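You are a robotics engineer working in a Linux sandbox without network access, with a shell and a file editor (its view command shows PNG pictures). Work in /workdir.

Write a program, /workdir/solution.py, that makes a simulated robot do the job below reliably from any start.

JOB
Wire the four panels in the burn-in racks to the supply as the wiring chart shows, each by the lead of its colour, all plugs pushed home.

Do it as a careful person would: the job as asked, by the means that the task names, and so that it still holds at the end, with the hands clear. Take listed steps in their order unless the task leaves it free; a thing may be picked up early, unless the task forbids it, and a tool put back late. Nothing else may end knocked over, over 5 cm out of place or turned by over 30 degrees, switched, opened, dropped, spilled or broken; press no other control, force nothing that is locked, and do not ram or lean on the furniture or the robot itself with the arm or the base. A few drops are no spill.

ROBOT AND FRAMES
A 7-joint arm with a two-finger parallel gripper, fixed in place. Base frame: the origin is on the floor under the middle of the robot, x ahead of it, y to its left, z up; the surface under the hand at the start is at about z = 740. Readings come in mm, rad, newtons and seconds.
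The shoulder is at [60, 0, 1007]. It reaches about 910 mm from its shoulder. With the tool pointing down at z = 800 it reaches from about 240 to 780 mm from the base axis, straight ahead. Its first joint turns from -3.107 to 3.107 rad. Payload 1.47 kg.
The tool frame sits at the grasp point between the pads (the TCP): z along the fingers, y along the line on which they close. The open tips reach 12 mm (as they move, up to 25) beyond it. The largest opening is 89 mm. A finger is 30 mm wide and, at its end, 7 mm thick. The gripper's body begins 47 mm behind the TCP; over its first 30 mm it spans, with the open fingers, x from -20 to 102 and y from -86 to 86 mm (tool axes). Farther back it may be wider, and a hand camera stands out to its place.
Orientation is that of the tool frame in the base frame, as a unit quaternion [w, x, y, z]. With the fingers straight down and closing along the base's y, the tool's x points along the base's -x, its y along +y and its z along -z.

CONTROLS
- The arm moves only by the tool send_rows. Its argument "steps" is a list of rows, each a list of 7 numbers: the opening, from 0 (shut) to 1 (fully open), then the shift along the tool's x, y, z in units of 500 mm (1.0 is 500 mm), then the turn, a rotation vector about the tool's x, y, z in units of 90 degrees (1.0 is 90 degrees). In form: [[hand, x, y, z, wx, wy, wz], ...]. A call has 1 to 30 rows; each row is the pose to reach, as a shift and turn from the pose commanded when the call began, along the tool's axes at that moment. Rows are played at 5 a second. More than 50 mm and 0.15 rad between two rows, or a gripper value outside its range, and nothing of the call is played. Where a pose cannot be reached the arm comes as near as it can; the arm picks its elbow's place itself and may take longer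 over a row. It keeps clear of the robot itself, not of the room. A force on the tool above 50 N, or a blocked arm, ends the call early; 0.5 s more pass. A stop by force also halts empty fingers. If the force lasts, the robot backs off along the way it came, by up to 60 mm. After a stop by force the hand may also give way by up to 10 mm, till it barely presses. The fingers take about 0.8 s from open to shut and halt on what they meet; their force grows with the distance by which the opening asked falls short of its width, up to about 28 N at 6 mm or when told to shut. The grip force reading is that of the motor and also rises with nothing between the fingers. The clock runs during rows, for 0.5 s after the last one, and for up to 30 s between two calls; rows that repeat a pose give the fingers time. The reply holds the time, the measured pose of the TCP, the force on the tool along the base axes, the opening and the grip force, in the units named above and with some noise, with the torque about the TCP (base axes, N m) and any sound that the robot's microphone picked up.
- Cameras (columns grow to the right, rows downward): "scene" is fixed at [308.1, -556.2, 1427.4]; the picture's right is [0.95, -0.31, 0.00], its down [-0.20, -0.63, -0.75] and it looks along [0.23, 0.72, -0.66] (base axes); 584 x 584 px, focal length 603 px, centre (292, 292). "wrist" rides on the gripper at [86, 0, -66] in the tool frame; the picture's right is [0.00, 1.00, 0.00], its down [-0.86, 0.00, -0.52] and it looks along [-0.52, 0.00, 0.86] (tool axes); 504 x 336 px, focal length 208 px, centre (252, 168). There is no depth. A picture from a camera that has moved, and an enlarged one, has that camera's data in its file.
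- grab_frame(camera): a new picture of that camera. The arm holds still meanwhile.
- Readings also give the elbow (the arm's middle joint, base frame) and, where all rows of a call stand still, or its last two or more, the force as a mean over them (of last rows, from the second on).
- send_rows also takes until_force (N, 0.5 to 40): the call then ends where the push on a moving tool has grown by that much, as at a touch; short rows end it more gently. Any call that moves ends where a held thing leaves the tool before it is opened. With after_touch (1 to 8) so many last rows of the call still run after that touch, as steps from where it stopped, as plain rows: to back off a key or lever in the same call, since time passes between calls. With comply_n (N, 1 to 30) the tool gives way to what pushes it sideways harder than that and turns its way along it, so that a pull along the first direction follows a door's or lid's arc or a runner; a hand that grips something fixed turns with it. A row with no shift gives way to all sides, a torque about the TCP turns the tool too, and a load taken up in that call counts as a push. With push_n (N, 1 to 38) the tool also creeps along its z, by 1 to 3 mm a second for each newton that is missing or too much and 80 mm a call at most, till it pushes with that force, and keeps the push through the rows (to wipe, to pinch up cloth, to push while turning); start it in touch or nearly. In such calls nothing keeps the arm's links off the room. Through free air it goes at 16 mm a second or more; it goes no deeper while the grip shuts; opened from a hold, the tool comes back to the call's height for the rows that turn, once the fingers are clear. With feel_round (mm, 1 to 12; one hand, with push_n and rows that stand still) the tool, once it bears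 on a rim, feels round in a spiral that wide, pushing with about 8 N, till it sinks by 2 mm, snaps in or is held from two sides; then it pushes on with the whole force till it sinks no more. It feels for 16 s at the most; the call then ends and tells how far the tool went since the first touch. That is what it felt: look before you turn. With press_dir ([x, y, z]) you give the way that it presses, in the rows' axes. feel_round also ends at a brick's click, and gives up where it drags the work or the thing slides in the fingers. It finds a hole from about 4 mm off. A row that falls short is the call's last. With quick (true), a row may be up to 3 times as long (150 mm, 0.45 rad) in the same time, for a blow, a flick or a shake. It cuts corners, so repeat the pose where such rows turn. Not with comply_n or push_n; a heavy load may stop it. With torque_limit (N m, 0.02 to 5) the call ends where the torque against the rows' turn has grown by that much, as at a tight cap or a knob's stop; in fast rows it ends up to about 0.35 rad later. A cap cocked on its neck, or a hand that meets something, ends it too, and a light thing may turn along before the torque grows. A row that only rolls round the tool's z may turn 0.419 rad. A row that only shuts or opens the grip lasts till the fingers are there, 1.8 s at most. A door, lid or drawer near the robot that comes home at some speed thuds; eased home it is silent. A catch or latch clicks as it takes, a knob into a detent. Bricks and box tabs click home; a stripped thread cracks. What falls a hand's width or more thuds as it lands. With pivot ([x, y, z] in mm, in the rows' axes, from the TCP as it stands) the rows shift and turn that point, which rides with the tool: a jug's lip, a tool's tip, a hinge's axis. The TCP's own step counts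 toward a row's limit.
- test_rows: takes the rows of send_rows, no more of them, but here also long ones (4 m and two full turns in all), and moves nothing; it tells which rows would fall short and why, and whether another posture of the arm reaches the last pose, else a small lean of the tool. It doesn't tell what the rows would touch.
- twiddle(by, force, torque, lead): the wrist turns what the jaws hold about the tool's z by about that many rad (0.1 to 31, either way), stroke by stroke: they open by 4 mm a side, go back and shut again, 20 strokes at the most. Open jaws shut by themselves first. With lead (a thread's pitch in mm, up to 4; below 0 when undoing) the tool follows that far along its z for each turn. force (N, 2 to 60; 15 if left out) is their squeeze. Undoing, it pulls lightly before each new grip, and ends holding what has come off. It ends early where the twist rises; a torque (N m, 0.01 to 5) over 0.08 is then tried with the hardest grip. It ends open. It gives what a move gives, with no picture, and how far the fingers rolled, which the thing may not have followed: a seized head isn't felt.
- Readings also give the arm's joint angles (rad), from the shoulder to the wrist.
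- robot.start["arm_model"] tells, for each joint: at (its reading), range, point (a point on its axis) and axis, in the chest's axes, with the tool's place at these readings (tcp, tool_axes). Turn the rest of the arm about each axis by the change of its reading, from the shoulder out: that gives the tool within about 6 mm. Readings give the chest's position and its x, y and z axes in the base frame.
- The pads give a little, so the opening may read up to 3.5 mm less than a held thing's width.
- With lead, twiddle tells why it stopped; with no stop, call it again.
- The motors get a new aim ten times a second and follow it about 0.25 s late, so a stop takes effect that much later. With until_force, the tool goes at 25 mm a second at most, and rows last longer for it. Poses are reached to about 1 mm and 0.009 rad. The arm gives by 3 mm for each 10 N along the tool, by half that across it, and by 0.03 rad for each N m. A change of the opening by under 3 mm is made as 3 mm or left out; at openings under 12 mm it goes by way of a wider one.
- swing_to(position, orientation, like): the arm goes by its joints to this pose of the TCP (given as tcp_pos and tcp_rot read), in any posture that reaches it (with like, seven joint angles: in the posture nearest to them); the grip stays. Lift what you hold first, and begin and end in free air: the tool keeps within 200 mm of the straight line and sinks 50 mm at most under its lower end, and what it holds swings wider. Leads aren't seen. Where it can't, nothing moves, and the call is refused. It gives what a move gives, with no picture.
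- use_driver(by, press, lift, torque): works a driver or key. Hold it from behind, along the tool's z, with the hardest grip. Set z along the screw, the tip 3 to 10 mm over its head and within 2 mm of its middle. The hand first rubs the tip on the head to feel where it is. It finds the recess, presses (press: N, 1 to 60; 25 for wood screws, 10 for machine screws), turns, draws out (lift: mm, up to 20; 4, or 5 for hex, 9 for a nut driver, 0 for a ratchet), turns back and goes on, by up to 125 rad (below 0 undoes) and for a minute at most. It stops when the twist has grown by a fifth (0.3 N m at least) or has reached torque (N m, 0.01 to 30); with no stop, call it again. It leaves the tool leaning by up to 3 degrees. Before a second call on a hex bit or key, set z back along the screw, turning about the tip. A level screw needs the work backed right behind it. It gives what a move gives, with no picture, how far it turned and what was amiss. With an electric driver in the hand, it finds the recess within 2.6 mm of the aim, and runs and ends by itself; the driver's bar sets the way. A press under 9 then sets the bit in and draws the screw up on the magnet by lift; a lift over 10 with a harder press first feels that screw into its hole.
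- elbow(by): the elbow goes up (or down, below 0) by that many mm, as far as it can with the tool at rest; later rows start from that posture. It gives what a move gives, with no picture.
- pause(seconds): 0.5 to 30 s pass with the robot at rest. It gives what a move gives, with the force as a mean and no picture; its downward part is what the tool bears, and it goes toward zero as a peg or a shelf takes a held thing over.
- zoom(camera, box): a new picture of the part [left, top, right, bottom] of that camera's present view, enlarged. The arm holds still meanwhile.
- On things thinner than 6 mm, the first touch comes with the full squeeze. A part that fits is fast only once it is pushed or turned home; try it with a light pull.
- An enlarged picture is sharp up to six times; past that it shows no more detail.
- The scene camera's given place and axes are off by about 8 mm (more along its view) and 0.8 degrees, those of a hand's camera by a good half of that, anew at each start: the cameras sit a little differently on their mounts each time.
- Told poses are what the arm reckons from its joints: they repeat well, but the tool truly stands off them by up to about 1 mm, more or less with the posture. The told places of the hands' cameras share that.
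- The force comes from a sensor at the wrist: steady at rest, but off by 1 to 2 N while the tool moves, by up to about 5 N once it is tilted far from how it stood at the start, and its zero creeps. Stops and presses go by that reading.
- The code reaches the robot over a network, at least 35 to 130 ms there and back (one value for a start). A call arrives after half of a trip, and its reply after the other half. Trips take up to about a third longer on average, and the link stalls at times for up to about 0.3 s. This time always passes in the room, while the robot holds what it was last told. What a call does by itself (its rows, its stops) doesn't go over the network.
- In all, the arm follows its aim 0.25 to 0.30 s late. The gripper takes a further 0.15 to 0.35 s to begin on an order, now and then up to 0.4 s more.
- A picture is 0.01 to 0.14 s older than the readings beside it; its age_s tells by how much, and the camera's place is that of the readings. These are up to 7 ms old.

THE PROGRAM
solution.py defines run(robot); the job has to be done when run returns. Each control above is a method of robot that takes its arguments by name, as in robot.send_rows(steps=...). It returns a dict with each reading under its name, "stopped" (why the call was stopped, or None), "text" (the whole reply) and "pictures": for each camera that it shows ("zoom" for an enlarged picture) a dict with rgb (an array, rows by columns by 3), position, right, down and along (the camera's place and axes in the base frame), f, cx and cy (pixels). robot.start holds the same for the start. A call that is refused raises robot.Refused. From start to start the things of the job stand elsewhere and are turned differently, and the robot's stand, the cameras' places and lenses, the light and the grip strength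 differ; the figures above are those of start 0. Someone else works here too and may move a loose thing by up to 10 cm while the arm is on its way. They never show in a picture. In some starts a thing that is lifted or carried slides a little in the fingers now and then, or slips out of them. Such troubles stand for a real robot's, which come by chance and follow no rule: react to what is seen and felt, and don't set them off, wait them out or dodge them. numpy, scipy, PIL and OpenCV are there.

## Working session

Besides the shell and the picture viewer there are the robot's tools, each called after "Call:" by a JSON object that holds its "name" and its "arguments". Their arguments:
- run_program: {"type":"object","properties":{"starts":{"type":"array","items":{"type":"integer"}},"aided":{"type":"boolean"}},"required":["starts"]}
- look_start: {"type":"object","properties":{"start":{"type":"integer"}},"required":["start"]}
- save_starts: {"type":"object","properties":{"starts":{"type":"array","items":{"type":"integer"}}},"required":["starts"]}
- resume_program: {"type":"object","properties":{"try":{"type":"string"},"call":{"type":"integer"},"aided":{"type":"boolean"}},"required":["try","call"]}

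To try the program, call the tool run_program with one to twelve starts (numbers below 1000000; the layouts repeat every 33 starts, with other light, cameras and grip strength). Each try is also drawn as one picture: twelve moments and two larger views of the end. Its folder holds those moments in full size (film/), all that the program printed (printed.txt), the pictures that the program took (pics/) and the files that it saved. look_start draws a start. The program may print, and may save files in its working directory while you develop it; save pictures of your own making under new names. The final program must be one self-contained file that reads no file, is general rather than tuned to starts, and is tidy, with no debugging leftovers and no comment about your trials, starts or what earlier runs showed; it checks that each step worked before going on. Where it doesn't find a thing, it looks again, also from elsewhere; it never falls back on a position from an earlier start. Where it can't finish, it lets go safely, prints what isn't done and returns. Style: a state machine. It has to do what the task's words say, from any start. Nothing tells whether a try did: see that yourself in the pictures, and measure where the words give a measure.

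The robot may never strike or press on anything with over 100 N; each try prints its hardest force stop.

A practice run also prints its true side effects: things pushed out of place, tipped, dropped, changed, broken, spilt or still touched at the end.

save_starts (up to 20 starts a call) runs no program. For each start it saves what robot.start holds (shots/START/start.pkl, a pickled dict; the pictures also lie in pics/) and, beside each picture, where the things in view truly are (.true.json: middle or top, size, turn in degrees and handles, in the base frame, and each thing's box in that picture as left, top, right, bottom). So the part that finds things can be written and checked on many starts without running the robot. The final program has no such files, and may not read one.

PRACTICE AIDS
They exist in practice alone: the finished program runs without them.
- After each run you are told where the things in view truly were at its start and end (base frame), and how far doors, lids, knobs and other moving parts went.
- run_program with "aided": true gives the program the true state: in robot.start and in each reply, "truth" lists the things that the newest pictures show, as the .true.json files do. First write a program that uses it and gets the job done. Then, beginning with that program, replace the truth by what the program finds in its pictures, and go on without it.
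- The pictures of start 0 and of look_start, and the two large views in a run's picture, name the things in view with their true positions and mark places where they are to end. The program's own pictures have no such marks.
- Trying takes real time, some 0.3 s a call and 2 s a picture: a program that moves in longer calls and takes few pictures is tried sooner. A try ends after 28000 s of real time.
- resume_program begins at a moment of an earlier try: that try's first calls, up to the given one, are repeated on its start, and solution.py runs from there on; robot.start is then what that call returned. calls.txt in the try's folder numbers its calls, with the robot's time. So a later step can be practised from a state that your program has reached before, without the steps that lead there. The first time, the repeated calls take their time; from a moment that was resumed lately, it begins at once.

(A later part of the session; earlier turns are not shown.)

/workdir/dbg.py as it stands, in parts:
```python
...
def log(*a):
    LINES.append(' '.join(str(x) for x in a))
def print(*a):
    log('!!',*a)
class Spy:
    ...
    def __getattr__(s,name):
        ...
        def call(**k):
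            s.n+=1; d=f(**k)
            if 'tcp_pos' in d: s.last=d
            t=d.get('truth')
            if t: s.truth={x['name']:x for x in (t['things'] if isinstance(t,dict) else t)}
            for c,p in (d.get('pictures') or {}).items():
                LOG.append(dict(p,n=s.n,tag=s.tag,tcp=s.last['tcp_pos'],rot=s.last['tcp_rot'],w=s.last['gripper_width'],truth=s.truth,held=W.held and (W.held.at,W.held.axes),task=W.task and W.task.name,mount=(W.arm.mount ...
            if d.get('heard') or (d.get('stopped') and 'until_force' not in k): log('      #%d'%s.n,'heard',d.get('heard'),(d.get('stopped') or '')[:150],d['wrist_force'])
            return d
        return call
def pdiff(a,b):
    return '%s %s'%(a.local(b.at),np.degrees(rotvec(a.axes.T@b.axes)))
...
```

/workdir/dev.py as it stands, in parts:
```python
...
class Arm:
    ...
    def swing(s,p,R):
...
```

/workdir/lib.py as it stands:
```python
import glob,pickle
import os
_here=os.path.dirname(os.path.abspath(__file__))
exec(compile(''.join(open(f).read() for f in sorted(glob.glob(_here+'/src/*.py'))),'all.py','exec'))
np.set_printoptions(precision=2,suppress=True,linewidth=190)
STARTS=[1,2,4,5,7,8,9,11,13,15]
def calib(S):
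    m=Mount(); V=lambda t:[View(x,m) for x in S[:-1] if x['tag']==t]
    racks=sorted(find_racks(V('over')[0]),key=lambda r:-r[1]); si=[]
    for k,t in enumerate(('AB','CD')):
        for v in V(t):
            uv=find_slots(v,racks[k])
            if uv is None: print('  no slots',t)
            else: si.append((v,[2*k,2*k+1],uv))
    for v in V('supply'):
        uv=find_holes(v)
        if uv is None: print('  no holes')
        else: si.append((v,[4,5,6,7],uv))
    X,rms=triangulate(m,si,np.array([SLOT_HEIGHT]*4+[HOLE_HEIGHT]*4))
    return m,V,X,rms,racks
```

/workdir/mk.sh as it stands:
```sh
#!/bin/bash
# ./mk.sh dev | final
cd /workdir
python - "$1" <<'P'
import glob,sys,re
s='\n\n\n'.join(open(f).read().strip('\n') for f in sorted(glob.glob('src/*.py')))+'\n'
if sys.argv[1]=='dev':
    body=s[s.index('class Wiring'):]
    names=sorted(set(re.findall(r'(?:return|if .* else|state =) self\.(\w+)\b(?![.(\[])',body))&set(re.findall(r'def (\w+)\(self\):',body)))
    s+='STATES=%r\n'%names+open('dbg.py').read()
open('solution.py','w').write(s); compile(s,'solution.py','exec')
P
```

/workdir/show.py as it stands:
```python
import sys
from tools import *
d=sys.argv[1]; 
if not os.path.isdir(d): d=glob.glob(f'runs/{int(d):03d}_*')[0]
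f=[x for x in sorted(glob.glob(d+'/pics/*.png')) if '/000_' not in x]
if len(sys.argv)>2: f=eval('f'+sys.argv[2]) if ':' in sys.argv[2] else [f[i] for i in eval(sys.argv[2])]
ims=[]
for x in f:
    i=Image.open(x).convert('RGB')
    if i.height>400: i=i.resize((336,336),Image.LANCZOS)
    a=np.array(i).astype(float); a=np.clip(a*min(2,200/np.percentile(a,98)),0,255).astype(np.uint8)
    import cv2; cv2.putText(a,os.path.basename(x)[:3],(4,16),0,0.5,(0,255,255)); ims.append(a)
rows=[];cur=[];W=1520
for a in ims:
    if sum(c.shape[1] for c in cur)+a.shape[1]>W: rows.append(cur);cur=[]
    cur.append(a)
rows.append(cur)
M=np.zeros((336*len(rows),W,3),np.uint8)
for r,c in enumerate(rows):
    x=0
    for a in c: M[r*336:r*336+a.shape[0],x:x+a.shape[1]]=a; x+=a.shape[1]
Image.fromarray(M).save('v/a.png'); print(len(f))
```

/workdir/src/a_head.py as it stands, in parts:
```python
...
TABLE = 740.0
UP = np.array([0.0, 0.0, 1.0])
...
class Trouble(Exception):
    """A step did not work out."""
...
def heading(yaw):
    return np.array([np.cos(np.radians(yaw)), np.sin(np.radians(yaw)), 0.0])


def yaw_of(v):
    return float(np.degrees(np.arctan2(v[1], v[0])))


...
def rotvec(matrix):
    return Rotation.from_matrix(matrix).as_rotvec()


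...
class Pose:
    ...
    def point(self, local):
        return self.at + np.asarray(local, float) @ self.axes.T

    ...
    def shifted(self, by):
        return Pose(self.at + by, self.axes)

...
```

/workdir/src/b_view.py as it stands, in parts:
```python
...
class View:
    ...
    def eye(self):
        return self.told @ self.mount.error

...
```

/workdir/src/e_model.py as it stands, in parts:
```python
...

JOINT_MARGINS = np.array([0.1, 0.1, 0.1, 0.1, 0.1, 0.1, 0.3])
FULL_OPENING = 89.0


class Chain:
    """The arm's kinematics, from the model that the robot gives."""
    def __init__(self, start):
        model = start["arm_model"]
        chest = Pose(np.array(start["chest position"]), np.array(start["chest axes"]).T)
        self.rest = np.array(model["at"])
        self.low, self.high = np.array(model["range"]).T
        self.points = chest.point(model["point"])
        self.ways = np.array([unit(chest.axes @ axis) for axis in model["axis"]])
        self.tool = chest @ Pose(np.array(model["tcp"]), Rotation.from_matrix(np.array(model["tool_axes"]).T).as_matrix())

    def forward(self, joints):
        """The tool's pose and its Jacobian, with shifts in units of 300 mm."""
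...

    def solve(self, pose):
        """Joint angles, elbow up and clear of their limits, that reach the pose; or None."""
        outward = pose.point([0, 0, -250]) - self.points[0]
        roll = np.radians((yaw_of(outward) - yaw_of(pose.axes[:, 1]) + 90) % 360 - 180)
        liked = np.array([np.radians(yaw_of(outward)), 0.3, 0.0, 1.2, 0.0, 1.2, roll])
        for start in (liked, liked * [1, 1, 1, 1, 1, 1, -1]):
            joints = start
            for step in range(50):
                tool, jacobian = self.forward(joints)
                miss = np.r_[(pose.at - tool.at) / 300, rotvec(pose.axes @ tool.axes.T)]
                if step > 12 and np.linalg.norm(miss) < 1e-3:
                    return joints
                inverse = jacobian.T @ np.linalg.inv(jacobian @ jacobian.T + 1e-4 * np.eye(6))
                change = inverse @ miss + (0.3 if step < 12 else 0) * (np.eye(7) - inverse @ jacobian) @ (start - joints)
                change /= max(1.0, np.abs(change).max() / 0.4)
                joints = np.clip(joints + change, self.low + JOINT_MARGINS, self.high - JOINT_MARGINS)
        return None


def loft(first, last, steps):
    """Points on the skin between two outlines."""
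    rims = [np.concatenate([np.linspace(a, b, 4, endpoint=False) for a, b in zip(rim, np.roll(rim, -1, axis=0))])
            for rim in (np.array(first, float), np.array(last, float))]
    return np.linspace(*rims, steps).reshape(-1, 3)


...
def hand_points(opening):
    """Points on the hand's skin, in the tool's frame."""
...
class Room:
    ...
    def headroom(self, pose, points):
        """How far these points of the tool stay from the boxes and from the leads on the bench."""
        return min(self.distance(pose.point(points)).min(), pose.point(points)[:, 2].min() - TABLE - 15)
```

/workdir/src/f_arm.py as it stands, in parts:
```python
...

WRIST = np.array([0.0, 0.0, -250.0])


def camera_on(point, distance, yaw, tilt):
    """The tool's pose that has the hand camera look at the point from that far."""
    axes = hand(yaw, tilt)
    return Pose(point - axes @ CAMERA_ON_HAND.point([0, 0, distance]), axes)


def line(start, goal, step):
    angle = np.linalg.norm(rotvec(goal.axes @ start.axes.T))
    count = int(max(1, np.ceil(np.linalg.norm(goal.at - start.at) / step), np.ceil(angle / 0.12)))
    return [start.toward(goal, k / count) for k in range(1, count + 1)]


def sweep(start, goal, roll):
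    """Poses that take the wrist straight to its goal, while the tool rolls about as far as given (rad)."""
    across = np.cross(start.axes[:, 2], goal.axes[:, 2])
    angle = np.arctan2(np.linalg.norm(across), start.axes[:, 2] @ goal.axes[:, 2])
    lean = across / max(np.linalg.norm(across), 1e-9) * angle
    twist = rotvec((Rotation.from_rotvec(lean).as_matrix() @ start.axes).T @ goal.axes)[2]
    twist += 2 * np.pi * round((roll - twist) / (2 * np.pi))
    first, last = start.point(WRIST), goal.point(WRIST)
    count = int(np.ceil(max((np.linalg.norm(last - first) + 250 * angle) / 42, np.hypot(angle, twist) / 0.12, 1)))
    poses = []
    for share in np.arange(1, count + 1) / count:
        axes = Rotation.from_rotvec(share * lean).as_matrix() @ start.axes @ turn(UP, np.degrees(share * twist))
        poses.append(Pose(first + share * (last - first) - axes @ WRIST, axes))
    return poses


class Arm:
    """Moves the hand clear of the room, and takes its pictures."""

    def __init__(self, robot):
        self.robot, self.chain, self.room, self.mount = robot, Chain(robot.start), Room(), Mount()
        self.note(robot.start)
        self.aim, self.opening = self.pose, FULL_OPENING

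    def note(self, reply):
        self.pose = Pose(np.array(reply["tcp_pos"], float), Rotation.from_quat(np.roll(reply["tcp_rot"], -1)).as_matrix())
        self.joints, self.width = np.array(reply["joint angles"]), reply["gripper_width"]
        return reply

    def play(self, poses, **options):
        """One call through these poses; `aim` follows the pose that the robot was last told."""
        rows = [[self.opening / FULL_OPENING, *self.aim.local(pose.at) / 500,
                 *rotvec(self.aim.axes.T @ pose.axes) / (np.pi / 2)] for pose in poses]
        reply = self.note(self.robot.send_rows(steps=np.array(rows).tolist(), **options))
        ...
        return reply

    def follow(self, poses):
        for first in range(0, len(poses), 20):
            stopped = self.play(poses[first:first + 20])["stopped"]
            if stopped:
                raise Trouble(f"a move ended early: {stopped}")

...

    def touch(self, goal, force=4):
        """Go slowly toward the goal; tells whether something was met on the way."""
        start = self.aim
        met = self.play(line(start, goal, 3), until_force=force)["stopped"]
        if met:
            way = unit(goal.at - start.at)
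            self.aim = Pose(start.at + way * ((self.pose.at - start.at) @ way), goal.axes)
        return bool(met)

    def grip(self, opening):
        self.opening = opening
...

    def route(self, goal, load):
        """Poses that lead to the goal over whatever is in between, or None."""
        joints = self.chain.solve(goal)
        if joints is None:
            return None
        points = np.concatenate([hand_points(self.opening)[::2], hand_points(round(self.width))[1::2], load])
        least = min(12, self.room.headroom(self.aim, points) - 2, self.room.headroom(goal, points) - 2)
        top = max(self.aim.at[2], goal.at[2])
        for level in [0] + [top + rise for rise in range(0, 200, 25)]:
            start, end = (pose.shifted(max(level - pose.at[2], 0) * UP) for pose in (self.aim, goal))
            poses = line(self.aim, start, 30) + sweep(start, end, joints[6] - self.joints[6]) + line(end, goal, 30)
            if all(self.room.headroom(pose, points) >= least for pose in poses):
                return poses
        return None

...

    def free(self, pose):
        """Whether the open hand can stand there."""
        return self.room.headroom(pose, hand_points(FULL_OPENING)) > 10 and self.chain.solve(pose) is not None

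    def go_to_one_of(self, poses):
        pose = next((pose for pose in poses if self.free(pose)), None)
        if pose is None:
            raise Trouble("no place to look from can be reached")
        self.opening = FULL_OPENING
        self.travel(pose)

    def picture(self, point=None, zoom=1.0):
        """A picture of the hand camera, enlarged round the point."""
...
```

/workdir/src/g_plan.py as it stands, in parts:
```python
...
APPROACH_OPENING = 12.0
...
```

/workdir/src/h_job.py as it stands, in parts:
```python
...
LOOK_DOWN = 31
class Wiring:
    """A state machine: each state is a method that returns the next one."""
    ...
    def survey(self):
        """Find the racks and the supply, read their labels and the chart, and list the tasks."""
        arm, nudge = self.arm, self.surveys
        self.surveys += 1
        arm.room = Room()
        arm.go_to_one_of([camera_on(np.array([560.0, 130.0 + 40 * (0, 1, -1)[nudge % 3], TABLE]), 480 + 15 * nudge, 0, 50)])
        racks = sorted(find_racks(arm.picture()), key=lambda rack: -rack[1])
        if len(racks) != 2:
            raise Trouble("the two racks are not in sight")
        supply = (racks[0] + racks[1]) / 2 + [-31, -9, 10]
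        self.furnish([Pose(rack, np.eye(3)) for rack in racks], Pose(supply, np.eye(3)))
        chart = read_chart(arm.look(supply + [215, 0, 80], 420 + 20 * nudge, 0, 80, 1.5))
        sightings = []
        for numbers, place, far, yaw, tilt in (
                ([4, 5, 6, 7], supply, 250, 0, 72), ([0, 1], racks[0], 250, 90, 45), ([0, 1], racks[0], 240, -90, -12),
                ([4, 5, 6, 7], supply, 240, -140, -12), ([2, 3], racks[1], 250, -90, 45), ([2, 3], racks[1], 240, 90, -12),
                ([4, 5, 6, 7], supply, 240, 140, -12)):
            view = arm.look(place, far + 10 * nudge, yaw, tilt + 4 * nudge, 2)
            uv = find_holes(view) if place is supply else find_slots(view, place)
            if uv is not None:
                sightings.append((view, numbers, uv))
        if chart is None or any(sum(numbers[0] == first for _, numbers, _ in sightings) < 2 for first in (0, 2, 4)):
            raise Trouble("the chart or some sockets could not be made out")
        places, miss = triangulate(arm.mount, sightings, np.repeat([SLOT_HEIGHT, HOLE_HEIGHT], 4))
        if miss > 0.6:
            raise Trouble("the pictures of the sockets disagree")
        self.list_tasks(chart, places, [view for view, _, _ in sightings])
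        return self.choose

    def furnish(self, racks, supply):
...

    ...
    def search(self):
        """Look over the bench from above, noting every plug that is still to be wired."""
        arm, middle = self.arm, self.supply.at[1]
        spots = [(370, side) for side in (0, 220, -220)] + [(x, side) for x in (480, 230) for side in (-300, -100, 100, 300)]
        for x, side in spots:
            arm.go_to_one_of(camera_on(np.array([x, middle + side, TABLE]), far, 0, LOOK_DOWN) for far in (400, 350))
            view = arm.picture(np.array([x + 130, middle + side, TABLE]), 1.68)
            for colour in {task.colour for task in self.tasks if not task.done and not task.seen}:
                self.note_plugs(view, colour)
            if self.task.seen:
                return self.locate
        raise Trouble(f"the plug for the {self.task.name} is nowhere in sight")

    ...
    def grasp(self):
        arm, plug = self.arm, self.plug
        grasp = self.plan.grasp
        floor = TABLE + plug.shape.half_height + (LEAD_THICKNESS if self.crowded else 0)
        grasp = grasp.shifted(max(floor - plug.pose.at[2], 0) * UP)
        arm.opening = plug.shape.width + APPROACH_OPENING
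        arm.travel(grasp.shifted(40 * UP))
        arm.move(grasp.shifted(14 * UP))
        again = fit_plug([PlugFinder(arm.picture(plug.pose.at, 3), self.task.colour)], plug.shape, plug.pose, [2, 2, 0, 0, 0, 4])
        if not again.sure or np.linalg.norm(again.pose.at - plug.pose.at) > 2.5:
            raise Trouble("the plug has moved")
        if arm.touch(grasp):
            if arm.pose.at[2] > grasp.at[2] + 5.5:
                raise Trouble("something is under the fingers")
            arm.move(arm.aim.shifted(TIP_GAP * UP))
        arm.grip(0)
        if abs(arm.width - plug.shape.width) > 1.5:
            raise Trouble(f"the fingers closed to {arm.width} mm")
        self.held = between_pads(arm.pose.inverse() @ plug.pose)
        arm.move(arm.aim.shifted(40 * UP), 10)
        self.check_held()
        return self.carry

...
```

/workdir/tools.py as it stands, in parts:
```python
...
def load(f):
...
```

```bash
cd /workdir; cat runs/012_start5/log.txt | cut -c1-250 | head -20; python show.py 12 '[:6]'
```

```text
#0 survey 
!! survey: the hand does not get to its goal
#12 recover 
#12 survey 
!! survey: the hand does not get to its goal
#23 recover 
#23 survey 
!! survey: the hand does not get to its goal
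#34 recover 
#34 survey 
!! survey: no place to look from can be reached
#38 recover 
#38 survey 
!! survey: no place to look from can be reached
#42 recover 
#42 finish 
6
```

View /workdir/v/a.png

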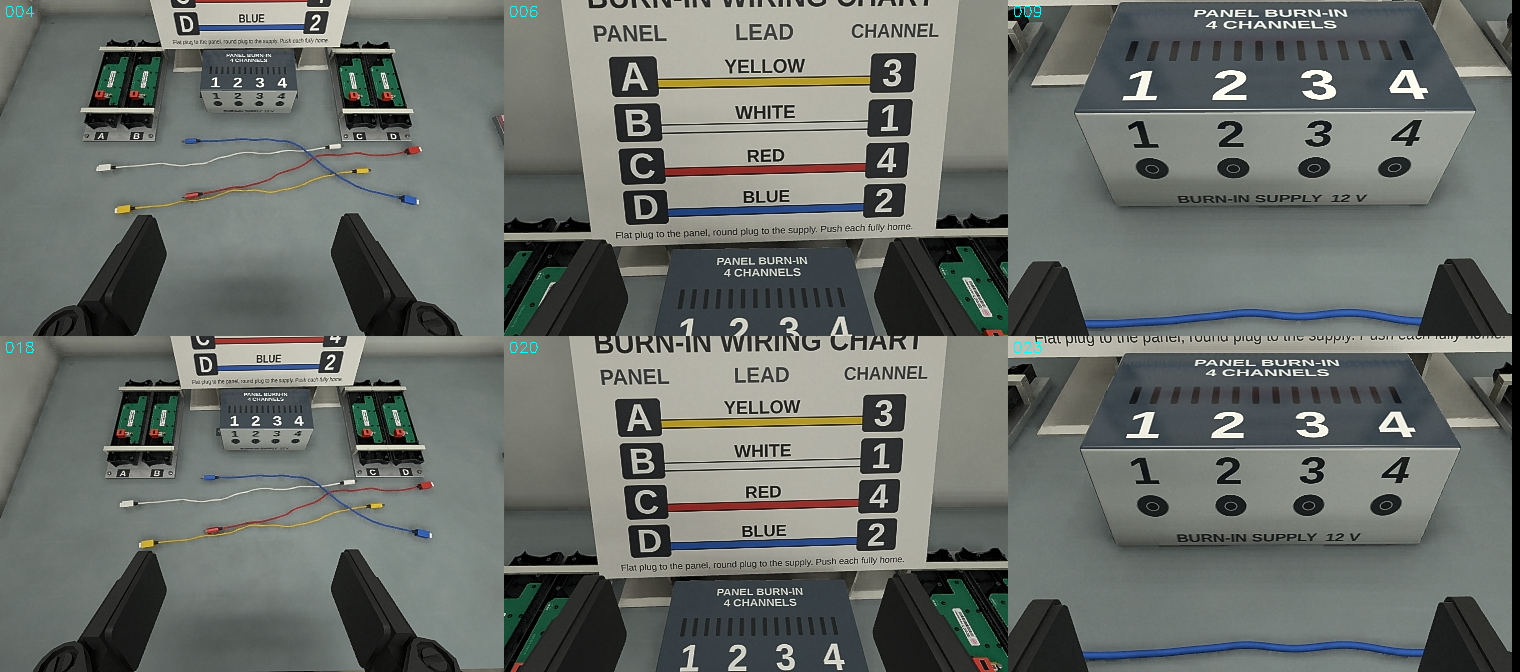

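```bash
cd /workdir; sed -n 1,13p runs/012_start5/calls.txt | cut -c1-220; python - <<'E'
from lib import *
st=pickle.load(open('shots/0/start.pkl','rb')); C=Chain(st)
for X in ([735,444,770.],[686,444,770.]):
  for a in ((250,90,45),(240,-90,-12),(250,60,45),(240,-110,-12),(240,-120,0)):
    p=camera_on(np.array(X),*a); print(a,p.at,C.solve(p),np.linalg.norm(p.point(WRIST)-[60,0,1007]))
E
```

```text
1 4.6 s send_rows
2 7.2 s send_rows
3 7.3 s grab_frame
4 10.3 s send_rows
5 10.4 s zoom
6 12.5 s send_rows
7 12.5 s zoom
8 16.4 s send_rows
9 17.1 s send_rows
10 18.0 s send_rows
11 18.8 s send_rows
12 19.6 s send_rows
13 24.4 s send_rows
(250, 90, 45) [735.   369.93 905.23] [ 0.16  1.07  0.37  0.85  0.49  1.05 -1.47] 706.0878468378115
(240, -90, -12) [735.   377.76 898.48] None 761.7473181644282
(250, 60, 45) [697.97 379.85 905.23] [ 0.11  0.71  0.49  1.58  0.5   0.29 -1.1 ] 599.2344560581956
(240, -110, -12) [712.34 381.76 898.48] None 729.3873091813472
(240, -120, 0) [715.96 411.02 909.44] None 788.9615683479223
(250, 90, 45) [686.   369.93 905.23] [ 0.12  0.82  0.36  1.27  0.62  0.89 -1.59] 659.4020377979255
(240, -90, -12) [686.   377.76 898.48] [0.45 1.05 0.09 0.68 0.11 1.32 2.04] 718.6862853364454
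(250, 60, 45) [648.97 379.85 905.23] [ 0.06  0.59  0.57  1.8   0.61  0.19 -1.17] 554.6389760267773
(240, -110, -12) [663.34 381.76 898.48] [0.49 0.82 0.06 1.09 0.1  1.07 2.41] 687.1821016156648
(240, -120, 0) [666.96 411.02 909.44] None 748.7170869761242
```

```bash
cd /workdir; python - <<'E'
s=open('dbg.py').read()
s=s.replace("            return d\n        return call","""            if name=='send_rows':
                extra=[l for l in d['text'].split('\\n') if l.split(':')[0] not in('clock','tcp_pos','tcp_rot','wrist_force','wrist_torque','gripper_width','grasp_force','joint angles','elbow','chest position','chest axes',"joints allow a turn about the tool's z of",'mean force','heard','stopped','truth')]
                if extra and not d['stopped']: log('      #%d'%s.n,str(extra)[:300],d['joint angles'],d['tcp_pos'])
            return d
        return call""")
s=s.replace("def pdiff","""_follow=Arm.follow
def follow(s,poses):
    _follow(s,poses)
    if np.linalg.norm(s.pose.at-poses[-1].at)>2 or np.linalg.norm(rotvec(s.pose.axes.T@poses[-1].axes))>0.025: log('      #%d off'%s.robot.n,poses[-1].at,pdiff(poses[-1],s.pose),np.array2string(s.joints,precision=2))
Arm.follow=follow
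def pdiff""")
open('dbg.py','w').write(s)
s=open('src/h_job.py').read()
s=s.replace('''([0, 1], racks[0], 250, 90, 45), ([0, 1], racks[0], 240, -90, -12)''','''([0, 1], racks[0], 250, 70, 45), ([0, 1], racks[0], 240, -115, -20)''')
s=s.replace('''([2, 3], racks[1], 250, -90, 45), ([2, 3], racks[1], 240, 90, -12)''','''([2, 3], racks[1], 250, -75, 45), ([2, 3], racks[1], 240, 110, -15)''')
open('src/h_job.py','w').write(s)
E
./mk.sh dev; python - <<'E'
from lib import *
st=pickle.load(open('shots/0/start.pkl','rb')); C=Chain(st)
for X,aa in (([735,444,770.],((250,70,45),(240,-115,-20),(240,-125,-20))),([735,-216,770.],((250,-75,45),(240,110,-15))),([705,130,780.],((240,140,-12),(240,-140,-12)))):
  for a in aa:
    p=camera_on(np.array(X),*a); print(a,p.at,C.solve(p),np.linalg.norm(p.point(WRIST)-[60,0,1007]))
E
```

```text
(250, 70, 45) [709.67 374.4  905.23] [ 0.13  0.77  0.42  1.43  0.59  0.52 -1.32] 629.4212568219798
(240, -115, -20) [699.72 368.35 888.01] [0.4  0.84 0.11 1.14 0.17 0.9  2.38] 679.9638714898604
(240, -125, -20) [687.12 375.62 888.01] [0.45 0.77 0.08 1.27 0.13 0.8  2.6 ] 664.0722448686162
(250, -75, 45) [ 715.83 -144.45  905.23] [ 0.23  0.64 -0.33  1.54 -0.75  0.89  1.75] 615.2327025301375
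(240, 110, -15) [ 710.08 -147.52  894.83] [-0.08  0.65 -0.1   1.39 -0.2   0.99 -1.98] 646.9610627424951
(240, 140, -12) [654.26 172.58 908.48] [ 0.39  0.47 -0.07  1.61 -0.18  0.96 -2.01] 609.2250721260194
(240, -140, -12) [654.26  87.42 908.48] [0.07 0.37 0.04 1.79 0.14 0.82 2.47] 575.8829847544143
```

Call:
{"name": "run_program", "arguments": {"starts": [5], "aided": true}}

```text
start 5: the program ran to its end; ended at 65 s after 39 calls; force stops 0; side effects: none; picture: runs/013_start5/film.png
truly, at the start (base frame, mm): red test lead middle [560.0, 0.0, 742.0]; flat red plug middle [601.0, -254.0, 746.0], turned -89.0 degrees; round red plug middle [496.0, 252.0, 746.0], turned 11.0 degrees; yellow test lead middle [506.0, 132.0, 742.0]; flat yellow plug middle [467.0, 389.0, 746.0], turned -116.0 degrees; round yellow plug middle [551.0, -125.0, 746.0], turned 6.0 degrees; blue test lead middle [583.0, 19.0, 744.0]; flat blue plug middle [485.0, -215.0, 746.0], turned 151.0 degrees; round blue plug middle [625.0, 266.0, 746.0], turned 6.0 degrees; white test lead middle [584.0, 189.0, 742.0]; flat white plug middle [558.0, 448.0, 746.0], turned -96.0 degrees; round white plug middle [611.0, -71.0, 746.0], turned 8.0 degrees; terminal block middle [563.0, -518.0, 764.0], turned -90.0 degrees; striped relay middle [615.0, -516.0, 764.0], turned -90.0 degrees; heat sink middle [667.0, -520.0, 775.0], turned -90.0 degrees; pink kitting pad middle [615.0, -568.0, 749.0], turned -90.0 degrees
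truly, at the end (base frame, mm): red test lead middle [560.0, 0.0, 742.0]; round red plug middle [496.0, 252.0, 746.0], turned 11.0 degrees; yellow test lead middle [506.0, 132.0, 742.0]; flat yellow plug middle [467.0, 389.0, 746.0], turned -116.0 degrees; round yellow plug middle [551.0, -125.0, 746.0], turned 6.0 degrees; blue test lead middle [583.0, 19.0, 744.0]; round blue plug middle [625.0, 266.0, 746.0], turned 6.0 degrees; white test lead middle [584.0, 189.0, 742.0]; flat white plug middle [558.0, 448.0, 746.0], turned -96.0 degrees; round white plug middle [611.0, -71.0, 746.0], turned 8.0 degrees; wiring chart middle [931.0, 125.0, 908.0], turned -88.0 degrees
done 0 fails [] calls 39 clock 65.2 cpu 1
```

```bash
cd /workdir; cat runs/013_start5/log.txt | cut -c1-330 | head -70
```

```text
#0 survey 
      #8 ['out of reach, approached as far as the arm can: row 14 (row 14: the arm is stretched; short by 5.0 mm and 0.035 rad)'] [-2.649, -1.267, 2.347, 0.557, -1.681, -1.018, 1.967] [701.6, 359.8, 886.4]
      #8 off [710.3 389.1 905.7] [-35.2   1.9  -7.9] [-9.8  0.7  6.6] [-2.65 -1.27  2.35  0.56 -1.68 -1.02  1.97]
      #9 ['out of reach, approached as far as the arm can: row 1 (row 1: the arm is stretched; short by 18.0 mm and 0.105 rad)'] [-2.642, -1.258, 2.351, 0.576, -1.679, -1.016, 1.957] [701.4, 359.7, 887.6]
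      #9 off [710.3 389.1 905.7] [-34.5   1.7  -8.9] [-9.9  0.8  6.6] [-2.64 -1.26  2.35  0.58 -1.68 -1.02  1.96]
      #10 ['out of reach, approached as far as the arm can: row 1 (row 1: the arm is stretched; short by 18.0 mm and 0.105 rad)'] [-2.644, -1.258, 2.351, 0.576, -1.679, -1.016, 1.957] [701.4, 359.7, 887.6]
      #10 off [710.3 389.1 905.7] [-34.5   1.7  -8.9] [-9.9  0.8  6.6] [-2.64 -1.26  2.35  0.58 -1.68 -1.02  1.96]
      #11 ['out of reach, approached as far as the arm can: row 1 (row 1: the arm is stretched; short by 18.0 mm and 0.105 rad)'] [-2.642, -1.258, 2.351, 0.576, -1.679, -1.014, 1.957] [701.4, 359.7, 887.6]
      #11 off [710.3 389.1 905.7] [-34.5   1.7  -8.9] [-9.9  0.8  6.6] [-2.64 -1.26  2.35  0.58 -1.68 -1.01  1.96]
!! survey: the hand does not get to its goal
#11 recover 
#11 survey 
      #18 ['out of reach, approached as far as the arm can: row 16 (row 16: the arm is stretched; short by 9.0 mm and 0.052 rad)'] [-2.662, -1.433, 1.677, 0.436, -0.96, -1.216, 1.969] [700.4, 358.9, 896.3]
      #18 off [706.3 376.5 909.8] [-22.3   0.5  -5.2] [-6.9  0.5  3.6] [-2.66 -1.43  1.68  0.44 -0.96 -1.22  1.97]
      #19 ['out of reach, approached as far as the arm can: row 1 (row 1: the arm is stretched; short by 12.0 mm and 0.07 rad)'] [-2.66, -1.433, 1.677, 0.44, -0.962, -1.218, 1.969] [700.0, 359.5, 896.9]
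      #19 off [706.3 376.5 909.8] [-21.6  -0.1  -5.3] [-6.9  0.5  3.6] [-2.66 -1.43  1.68  0.44 -0.96 -1.22  1.97]
      #20 ['out of reach, approached as far as the arm can: row 1 (row 1: the arm is stretched; short by 11.0 mm and 0.07 rad)'] [-2.66, -1.433, 1.677, 0.44, -0.962, -1.218, 1.969] [700.0, 359.5, 896.8]
      #20 off [706.3 376.5 909.8] [-21.7  -0.1  -5.2] [-6.8  0.3  3.5] [-2.66 -1.43  1.68  0.44 -0.96 -1.22  1.97]
      #21 ['out of reach, approached as far as the arm can: row 1 (row 1: the arm is stretched; short by 11.0 mm and 0.07 rad)'] [-2.66, -1.433, 1.677, 0.44, -0.962, -1.218, 1.969] [700.0, 359.5, 896.8]
      #21 off [706.3 376.5 909.8] [-21.7  -0.1  -5.2] [-6.8  0.3  3.5] [-2.66 -1.43  1.68  0.44 -0.96 -1.22  1.97]
!! survey: the hand does not get to its goal
#21 recover 
#21 survey 
      #28 ['out of reach, approached as far as the arm can: row 17 (row 17: the arm is stretched; short by 12.0 mm and 0.087 rad)'] [-2.674, -1.449, 1.67, 0.473, -0.845, -1.262, 1.874] [698.8, 357.6, 904.6]
      #28 off [702.4 366.7 912.7] [-12.3  -0.3  -3. ] [-4.2  0.5  1.9] [-2.67 -1.45  1.67  0.47 -0.84 -1.26  1.87]
      #29 ['out of reach, approached as far as the arm can: row 1 (row 1: the arm is stretched; short by 13.0 mm and 0.087 rad)'] [-2.674, -1.449, 1.67, 0.473, -0.845, -1.262, 1.873] [699.0, 357.5, 904.7]
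      #29 off [702.4 366.7 912.7] [-12.3  -0.1  -3.1] [-4.4  0.4  2. ] [-2.67 -1.45  1.67  0.47 -0.84 -1.26  1.87]
      #30 ['out of reach, approached as far as the arm can: row 1 (row 1: the arm is stretched; short by 13.0 mm and 0.087 rad)'] [-2.674, -1.449, 1.67, 0.473, -0.845, -1.262, 1.873] [699.0, 357.5, 904.6]
      #30 off [702.4 366.7 912.7] [-12.4  -0.1  -3. ] [-4.4  0.4  2. ] [-2.67 -1.45  1.67  0.47 -0.84 -1.26  1.87]
      #31 ['out of reach, approached as far as the arm can: row 1 (row 1: the arm is stretched; short by 13.0 mm and 0.087 rad)'] [-2.674, -1.449, 1.67, 0.473, -0.845, -1.262, 1.873] [699.0, 357.5, 904.7]
      #31 off [702.4 366.7 912.7] [-12.3  -0.1  -3.1] [-4.4  0.4  2. ] [-2.67 -1.45  1.67  0.47 -0.84 -1.26  1.87]
!! survey: the hand does not get to its goal
#31 recover 
#31 survey 
!! survey: no place to look from can be reached
#35 recover 
#35 survey 
!! survey: no place to look from can be reached
#39 recover 
#39 finish 
```

```bash
cd /workdir; python - <<'E'
s=open('src/e_model.py').read()
a=s.index("    def solve(self, pose):"); b=s.index("def loft(")
s=s[:a]+'''    def solve_near(self, pose, start):
        """Joint angles near the given ones, and clear of their limits, that reach the pose; or None."""
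        joints = start
        for step in range(50):
            tool, jacobian = self.forward(joints)
            miss = np.r_[(pose.at - tool.at) / 300, rotvec(pose.axes @ tool.axes.T)]
            if step > 12 and np.linalg.norm(miss) < 1e-3:
                return joints
            inverse = jacobian.T @ np.linalg.inv(jacobian @ jacobian.T + 1e-4 * np.eye(6))
            change = inverse @ miss + (0.3 if step < 12 else 0) * (np.eye(7) - inverse @ jacobian) @ (start - joints)
            change /= max(1.0, np.abs(change).max() / 0.4)
            joints = np.clip(joints + change, self.low + JOINT_MARGINS, self.high - JOINT_MARGINS)
        return None

    def solve(self, pose):
        """Joint angles that reach the pose with the elbow up, or None."""
        outward = yaw_of(pose.point(WRIST) - self.points[0])
        roll = (outward - yaw_of(pose.axes[:, 1]) + 270) % 360 - 180
        for angle in (roll, -roll):
            joints = self.solve_near(pose, np.array([np.radians(outward), 0.3, 0, 1.2, 0, 1.2, np.radians(angle)]))
            if joints is not None:
                return joints
        return None


'''+s[b:]
s=s.replace("FULL_OPENING = 89.0\n","FULL_OPENING = 89.0\nWRIST = np.array([0.0, 0.0, -250.0])\n")
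open('src/e_model.py','w').write(s)

s=open('src/f_arm.py').read()
s=s.replace("WRIST = np.array([0.0, 0.0, -250.0])\n\n\n","")
a=s.index("def sweep("); b=s.index("class Arm:")
s=s[:a]+s[b:]
a=s.index("    def follow(self"); b=s.index("    def touch(")
s=s[:a]+'''    def arrived(self, goal):
        return np.linalg.norm(self.pose.at - goal.at) < 2 and np.linalg.norm(rotvec(self.pose.axes.T @ goal.axes)) < 0.025

    def move(self, goal, step=20):
        """Go a short, straight way to a pose in free air."""
        for _ in range(3):
            stopped = self.play(line(self.aim, goal, step))["stopped"]
            if stopped:
                raise Trouble(f"a move ended early: {stopped}")
            if self.arrived(goal):
                return
            self.aim = self.pose
        raise Trouble("the hand does not get to its goal")

'''+s[b:]
a=s.index("    def route(self"); b=s.index("    def free(")
s=s[:a]+'''    def hops(self, goal, last, level):
        """Poses and joint angles that rise to the level, take the wrist straight across and come down."""
        start, end = (pose.shifted(max(level - pose.at[2], 0) * UP) for pose in (self.aim, goal))
        across = end.point(WRIST) - start.point(WRIST)
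        count = int(np.ceil(max(np.linalg.norm(across) / 200, np.abs(last - self.joints).max() / 1.2, 1)))
        stops = [(start, self.joints)] if level > self.aim.at[2] + 1 else []
        for share in np.arange(1, count) / count:
            joints = self.joints + share * (last - self.joints)
            axes = self.chain.forward(joints)[0].axes
            stops.append((Pose(start.point(WRIST) + share * across - axes @ WRIST, axes), joints))
        stops += [(end, last)] if level > goal.at[2] + 1 else []
        return [(pose, self.chain.solve_near(pose, joints)) for pose, joints in stops] + [(goal, last)]

    def route(self, goal, load):
        """The lowest hops to the goal that keep the hand and its load clear of the room."""
        last = self.chain.solve(goal)
        if last is None:
            raise Trouble("the pose is out of reach")
        points = np.concatenate([hand_points(self.opening), load])
        least = min(12, self.room.headroom(self.aim, points) - 3, self.room.headroom(goal, points) - 3)
        for level in [0, *(max(self.aim.at[2], goal.at[2]) + np.arange(0, 200, 25))]:
            hops = self.hops(goal, last, level)
            path = [self.joints] + [joints for _, joints in hops]
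            if all(joints is not None for joints in path) and all(
                    self.room.headroom(self.chain.forward(joints)[0], points) >= least
                    for a, b in zip(path, path[1:]) for joints in np.linspace(a, b, 10)[1:]):
                return hops
        raise Trouble("there is no free way")

    def travel(self, goal, load=np.zeros((0, 3))):
        for pose, joints in self.route(goal, load):
            turned = np.roll(Rotation.from_matrix(pose.axes).as_quat(), 1)
            reply = self.note(self.robot.swing_to(position=pose.at.tolist(), orientation=turned.tolist(), like=joints.tolist()))
            self.aim = self.pose if reply["stopped"] else pose
            if reply["stopped"]:
                raise Trouble(f"a move ended early: {reply['stopped']}")
        if not self.arrived(goal):
            self.aim = self.pose
            self.move(goal)

'''+s[b:]
s=s.replace('''        self.opening = FULL_OPENING
        self.travel(pose)''','''        self.travel(pose)
        if self.opening < FULL_OPENING:
            self.grip(FULL_OPENING)''')
open('src/f_arm.py','w').write(s)
s=open('src/h_job.py').read()
s=s.replace("        arm.opening = plug.shape.width + APPROACH_OPENING\n","        arm.grip(plug.shape.width + APPROACH_OPENING)\n")
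open('src/h_job.py','w').write(s)
s=open('dbg.py').read()
a=s.index("_follow=Arm.follow"); b=s.index("def pdiff")
s=s[:a]+s[b:]
s=s.replace("            if name=='send_rows':","""            if name=='swing_to':
                dq=np.array(d['joint angles'])-k['like']
                if np.abs(dq).max()>0.3: log('      #%d swing dq'%s.n,dq,np.array(k['like']))
            if name in('send_rows','swing_to'):""")
open('dbg.py','w').write(s)
E
./mk.sh dev
```

```text
(no output)
```

Call:
{"name": "run_program", "arguments": {"starts": [5], "aided": true}}

```text
start 5: the program ran to its end; ended at 4 s after 7 calls; force stops 0; side effects: none; picture: runs/014_start5/film.png
truly, at the start (base frame, mm): red test lead middle [560.0, 0.0, 742.0]; flat red plug middle [601.0, -254.0, 746.0], turned -89.0 degrees; round red plug middle [496.0, 252.0, 746.0], turned 11.0 degrees; yellow test lead middle [506.0, 132.0, 742.0]; flat yellow plug middle [467.0, 389.0, 746.0], turned -116.0 degrees; round yellow plug middle [551.0, -125.0, 746.0], turned 6.0 degrees; blue test lead middle [583.0, 19.0, 744.0]; flat blue plug middle [485.0, -215.0, 746.0], turned 151.0 degrees; round blue plug middle [625.0, 266.0, 746.0], turned 6.0 degrees; white test lead middle [584.0, 189.0, 742.0]; flat white plug middle [558.0, 448.0, 746.0], turned -96.0 degrees; round white plug middle [611.0, -71.0, 746.0], turned 8.0 degrees; terminal block middle [563.0, -518.0, 764.0], turned -90.0 degrees; striped relay middle [615.0, -516.0, 764.0], turned -90.0 degrees; heat sink middle [667.0, -520.0, 775.0], turned -90.0 degrees; pink kitting pad middle [615.0, -568.0, 749.0], turned -90.0 degrees
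truly, at the end (base frame, mm): red test lead middle [560.0, 0.0, 742.0]; flat red plug middle [601.0, -254.0, 746.0], turned -89.0 degrees; round red plug middle [496.0, 252.0, 746.0], turned 11.0 degrees; yellow test lead middle [506.0, 132.0, 742.0]; flat yellow plug middle [467.0, 389.0, 746.0], turned -116.0 degrees; round yellow plug middle [551.0, -125.0, 746.0], turned 6.0 degrees; blue test lead middle [583.0, 19.0, 744.0]; flat blue plug middle [485.0, -215.0, 746.0], turned 151.0 degrees; round blue plug middle [625.0, 266.0, 746.0], turned 6.0 degrees; white test lead middle [584.0, 189.0, 742.0]; flat white plug middle [558.0, 448.0, 746.0], turned -96.0 degrees; round white plug middle [611.0, -71.0, 746.0], turned 8.0 degrees
done 0 fails [] calls 7 clock 3.7 cpu 0
```

```bash
cd /workdir; cat runs/014_start5/log.txt | cut -c1-230 | head -90
```

```text
#0 survey 
!! survey: it found no way there; nothing moved
#3 recover 
#3 survey 
!! survey: it found no way there; nothing moved
#4 recover 
#4 survey 
!! survey: it found no way there; nothing moved
#5 recover 
#5 survey 
!! survey: it found no way there; nothing moved
#6 recover 
#6 survey 
!! survey: it found no way there; nothing moved
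#7 recover 
#7 finish 
```

```bash
cd /workdir; cat runs/014_start5/calls.txt; python - <<'E'
from lib import *
st=pickle.load(open('shots/5/start.pkl','rb'))
class R: start=st
A=Arm(R()); print(A.pose.at,A.joints)
for p,q in A.route(camera_on(np.array([560.0, 130.0, TABLE]), 480, 0, 50),np.zeros((0,3))): print(p.at,p.axes[:,2],q)
E
```

```text
1 2.0 s swing_to
2 3.7 s swing_to
[ 431.1 -277.3 1030.5] [-0.65 -0.05  0.01  1.92  0.    1.28  2.5 ]
[ 436.66 -141.13 1032.26] [ 0.32  0.   -0.95] [-0.54 -0.49  0.11  2.41  0.23  0.94  1.46]
[ 422.12   -1.21 1050.43] [ 0.56  0.02 -0.83] [-0.36 -0.9   0.29  2.71  0.45  0.75  0.62]
[ 400.04  130.   1085.91] [ 0.77  0.   -0.64] [-0.24 -1.21  0.68  2.78  0.65  0.63 -0.04]
```

```bash
cd /workdir; python - <<'E'
s=open('src/e_model.py').read()
s=s.replace("JOINT_MARGINS = np.array([0.1, 0.1, 0.1, 0.1, 0.1, 0.1, 0.3])","JOINT_MARGINS = np.array([[0.1, 1.0, 0.1, 0.5, 0.1, 0.1, 0.25], [0.1, 0.1, 0.1, 0.45, 0.1, 0.1, 0.25]])")
s=s.replace("self.low + JOINT_MARGINS, self.high - JOINT_MARGINS","self.low, self.high")
s=s.replace('self.low, self.high = np.array(model["range"]).T','self.low, self.high = np.array(model["range"]).T + JOINT_MARGINS * [[1], [-1]]')
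open('src/e_model.py','w').write(s)
s=open('src/f_arm.py').read()
a=s.index("    def travel(self"); b=s.index("    def free(")
s=s[:a]+'''    def swing(self, pose, joints):
        turned = np.roll(Rotation.from_matrix(pose.axes).as_quat(), 1)
        try:
            reply = self.note(self.robot.swing_to(position=pose.at.tolist(), orientation=turned.tolist(), like=joints.tolist()))
        except self.robot.Refused:
            return self.move(pose, 40)
        self.aim = self.pose if reply["stopped"] else pose
        if reply["stopped"]:
            raise Trouble(f"a move ended early: {reply['stopped']}")

    def travel(self, goal, load=np.zeros((0, 3))):
        for pose, joints in self.route(goal, load):
            self.swing(pose, joints)
        if not self.arrived(goal):
            self.aim = self.pose
            self.move(goal)

'''+s[b:]
open('src/f_arm.py','w').write(s)
s=open('src/h_job.py').read()
s=s.replace("camera_on(np.array([560.0, 130.0 + 40 * (0, 1, -1)[nudge % 3], TABLE]), 480 + 15 * nudge, 0, 50)","camera_on(np.array([560.0, 130.0 + 40 * (0, 1, -1)[nudge % 3], TABLE]), 460 + 15 * nudge, 0, 38)")
s=s.replace("""        spots = [(370, side) for side in (0, 220, -220)] + [(x, side) for x in (480, 230) for side in (-300, -100, 100, 300)]
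        for x, side in spots:
            arm.go_to_one_of(camera_on(np.array([x, middle + side, TABLE]), far, 0, LOOK_DOWN) for far in (400, 350))
            view = arm.picture(np.array([x + 130, middle + side, TABLE]), 1.68)
""","""        spots = [(500, side) for side in (0, 230, -230)] + [(x, side) for x in (600, 330) for side in (-330, -110, 110, 330)]
        for x, side in spots:
            spot = np.array([x, middle + side, TABLE])
            arm.go_to_one_of(camera_on(spot - [90, 0, 0], far, 0, tilt) for far in (400, 350) for tilt in (25, 10, -5))
            view = arm.picture(spot, 1.6)
""")
open('src/h_job.py','w').write(s)
s=open('dbg.py').read()
s=s.replace("s.n+=1; d=f(**k)\n","""s.n+=1
            try: d=f(**k)
            except s.Refused as e:
                s.n-=1; log('      #%d REFUSED'%s.n,name,e,str(k)[:200]); raise
""")
open('dbg.py','w').write(s)
E
./mk.sh dev; python - <<'E'
from lib import *
for s in (0,5,9):
  st=pickle.load(open(f'shots/{s}/start.pkl','rb'))
  class R: start=st
  A=Arm(R()); print(A.joints,A.route(camera_on(np.array([560.0, 130.0, TABLE]), 460, 0, 38),np.zeros((0,3)))[-1][1])
for x,y in ((500,130),(500,-100),(330,20),(330,240),(600,460),(330,-200)):
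    print(x,y,[A.chain.solve(camera_on(np.array([x-90,y,740.]),400,0,t)) is not None for t in (25,10,-5)])
print(A.chain.solve(camera_on(np.array([655+215,130,860.]),420,0,80)))
E
```

```text
[ 1.1  -0.67 -0.51  2.27 -0.31  1.48 -2.43] [-0.42 -0.76  0.67  2.46  0.46  0.68 -0.02]
[-0.65 -0.05  0.01  1.92  0.    1.28  2.5 ] [-0.42 -0.76  0.67  2.46  0.47  0.68 -0.02]
[-0.84 -0.17  0.33  1.83  0.05  1.48  2.62] [-0.42 -0.76  0.67  2.46  0.46  0.68 -0.02]
500 130 [True, True, True]
500 -100 [True, True, True]
330 20 [False, False, True]
330 240 [True, True, True]
600 460 [True, True, False]
330 -200 [True, True, True]
[ 0.41 -0.14 -0.11  2.39 -2.56  0.58  2.68]
```

Call:
{"name": "run_program", "arguments": {"starts": [5], "aided": true}}

```text
start 5: the program ran to its end; ended at 56 s after 40 calls; force stops 0; side effects: none; picture: runs/015_start5/film.png
truly, at the start (base frame, mm): red test lead middle [560.0, 0.0, 742.0]; flat red plug middle [601.0, -254.0, 746.0], turned -89.0 degrees; round red plug middle [496.0, 252.0, 746.0], turned 11.0 degrees; yellow test lead middle [506.0, 132.0, 742.0]; flat yellow plug middle [467.0, 389.0, 746.0], turned -116.0 degrees; round yellow plug middle [551.0, -125.0, 746.0], turned 6.0 degrees; blue test lead middle [583.0, 19.0, 744.0]; flat blue plug middle [485.0, -215.0, 746.0], turned 151.0 degrees; round blue plug middle [625.0, 266.0, 746.0], turned 6.0 degrees; white test lead middle [584.0, 189.0, 742.0]; flat white plug middle [558.0, 448.0, 746.0], turned -96.0 degrees; round white plug middle [611.0, -71.0, 746.0], turned 8.0 degrees; terminal block middle [563.0, -518.0, 764.0], turned -90.0 degrees; striped relay middle [615.0, -516.0, 764.0], turned -90.0 degrees; heat sink middle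 [667.0, -520.0, 775.0], turned -90.0 degrees; pink kitting pad middle [615.0, -568.0, 749.0], turned -90.0 degrees
truly, at the end (base frame, mm): red test lead middle [560.0, 0.0, 742.0]; round red plug middle [496.0, 252.0, 746.0], turned 11.0 degrees; yellow test lead middle [506.0, 132.0, 742.0]; flat yellow plug middle [467.0, 389.0, 746.0], turned -116.0 degrees; blue test lead middle [583.0, 19.0, 744.0]; round blue plug middle [625.0, 266.0, 746.0], turned 6.0 degrees; white test lead middle [584.0, 189.0, 742.0]; flat white plug middle [558.0, 448.0, 746.0], turned -96.0 degrees; wiring chart middle [931.0, 125.0, 908.0], turned -88.0 degrees
done 0 fails [] calls 40 clock 56.3 cpu 1
```

```bash
cd /workdir; cat runs/015_start5/log.txt | cut -c1-230 | head -100
```

```text
#0 survey 
!! survey: no place to look from can be reached
#8 recover 
#8 survey 
!! survey: no place to look from can be reached
#16 recover 
#16 survey 
!! survey: no place to look from can be reached
#24 recover 
#24 survey 
!! survey: no place to look from can be reached
#32 recover 
#32 survey 
!! survey: no place to look from can be reached
#40 recover 
#40 finish 
```

```bash
cd /workdir; python - <<'E'
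s=open('src/e_model.py').read()
s=s.replace('''        for angle in (roll, -roll):
            joints = self.solve_near(pose, np.array([np.radians(outward), 0.3, 0, 1.2, 0, 1.2, np.radians(angle)]))''','''        lean = np.arcsin(np.clip(pose.axes[:, 2] @ heading(outward), -1, 1))
        for angle in np.radians([roll, -roll]):
            joints = self.solve_near(pose, np.array([np.radians(outward), 0.4, 0, 1.7, 0, 1.05 - lean, angle]))''')
open('src/e_model.py','w').write(s)
E
cat > t9.py <<'E'
from lib import *
np.set_printoptions(precision=2)
st=pickle.load(open(f'shots/5/start.pkl','rb'))
class R: start=st
for dx,dy in((49,0),(0,-50)):
  W=Wiring(R()); A=W.arm
  racks=[np.array([686+dx,444+dy,770.]),np.array([686+dx,-166+dy,770.])]; supply=(racks[0] + racks[1]) / 2 + [-31, -9, 10]
  W.furnish([Pose(rack, np.eye(3)) for rack in racks], Pose(supply, np.eye(3)))
  for v in ((np.array([560.0, 130.0, TABLE]), 460, 0, 38),(supply + [215, 0, 80], 420, 0, 80),(supply, 250, 0, 72), (racks[0], 250, 70, 45), (racks[0], 240, -115, -20),(supply, 240, -140, -12), (racks[1], 250, -75, 45), (racks[1], 240, 110, -15),(supply, 240, 140, -12)):
    p=camera_on(*v); q=A.chain.solve(p)
    try: h=A.route(p,np.zeros((0,3)))
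    except Trouble as e: h=str(e)
    print(v[1:],p.at,q,'%.0f'%A.room.headroom(p,hand_points(89.0)),h if isinstance(h,str) else len(h))
    if q is not None: A.aim=p; A.joints=q
E
python t9.py
```

```text
(460, 0, 38) [ 477.85  130.   1091.75] [-0.32 -0.71  0.59  2.47  0.34  0.65  0.08] 309 3
(420, 0, 80) [ 652.71  130.   1040.12] [-0.13  0.35  0.61  2.32  0.57 -1.02 -0.46] 155 2
(250, 0, 72) [576.61 130.   866.87] [-0.23  0.83  0.75  2.47  0.43 -1.46 -0.5 ] 86 1
(250, 70, 45) [709.67 374.4  905.23] [-0.31  1.12  1.11  1.43 -0.57  0.51 -0.63] 54 2
(240, -115, -20) [699.72 368.35 888.01] [ 0.55  0.84 -0.13  1.13  0.39  0.93  2.28] 62 3
(240, -140, -12) [653.26  87.42 908.48] [ 0.33  0.37 -0.24  1.79  0.28  0.83  2.38] 60 2
(250, -75, 45) [715.83 -94.45 905.23] [ 0.9   1.13 -1.26  1.55  0.36  0.84  1.18] 41 2
(240, 110, -15) [710.08 -97.52 894.83] [-0.09  0.62  0.01  1.42 -0.29  1.01 -1.85] 48 3
(240, 140, -12) [653.26 172.58 908.48] [ 0.27  0.47  0.08  1.61 -0.26  0.97 -1.96] 60 2
(460, 0, 38) [ 477.85  130.   1091.75] [-0.32 -0.71  0.59  2.47  0.34  0.65  0.08] 281 3
(420, 0, 80) [ 603.71   80.   1040.12] [-0.03  0.15  0.35  2.58  0.38 -1.02 -0.2 ] 155 2
(250, 0, 72) [527.61  80.   866.87] None 86 the pose is out of reach
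(250, 70, 45) [660.67 324.4  905.23] [-0.59  1.08  1.23  1.75 -0.71  0.44 -0.53] 54 2
(240, -115, -20) [650.72 318.35 888.01] [ 0.56  0.58 -0.15  1.56  0.44  0.77  2.17] 62 3
(240, -140, -12) [604.26  37.42 908.48] [ 0.16  0.2  -0.14  2.01  0.23  0.77  2.32] 60 2
(250, -75, 45) [ 666.83 -144.45  905.23] [ 1.    1.15 -1.37  1.81  0.54  0.71  0.98] 41 2
(240, 110, -15) [ 661.08 -147.52  894.83] [-0.21  0.47  0.05  1.66 -0.32  0.9  -1.91] 48 3
(240, 140, -12) [604.26 122.58 908.48] [ 0.21  0.27  0.08  1.91 -0.26  0.86 -2.01] 60 2
```

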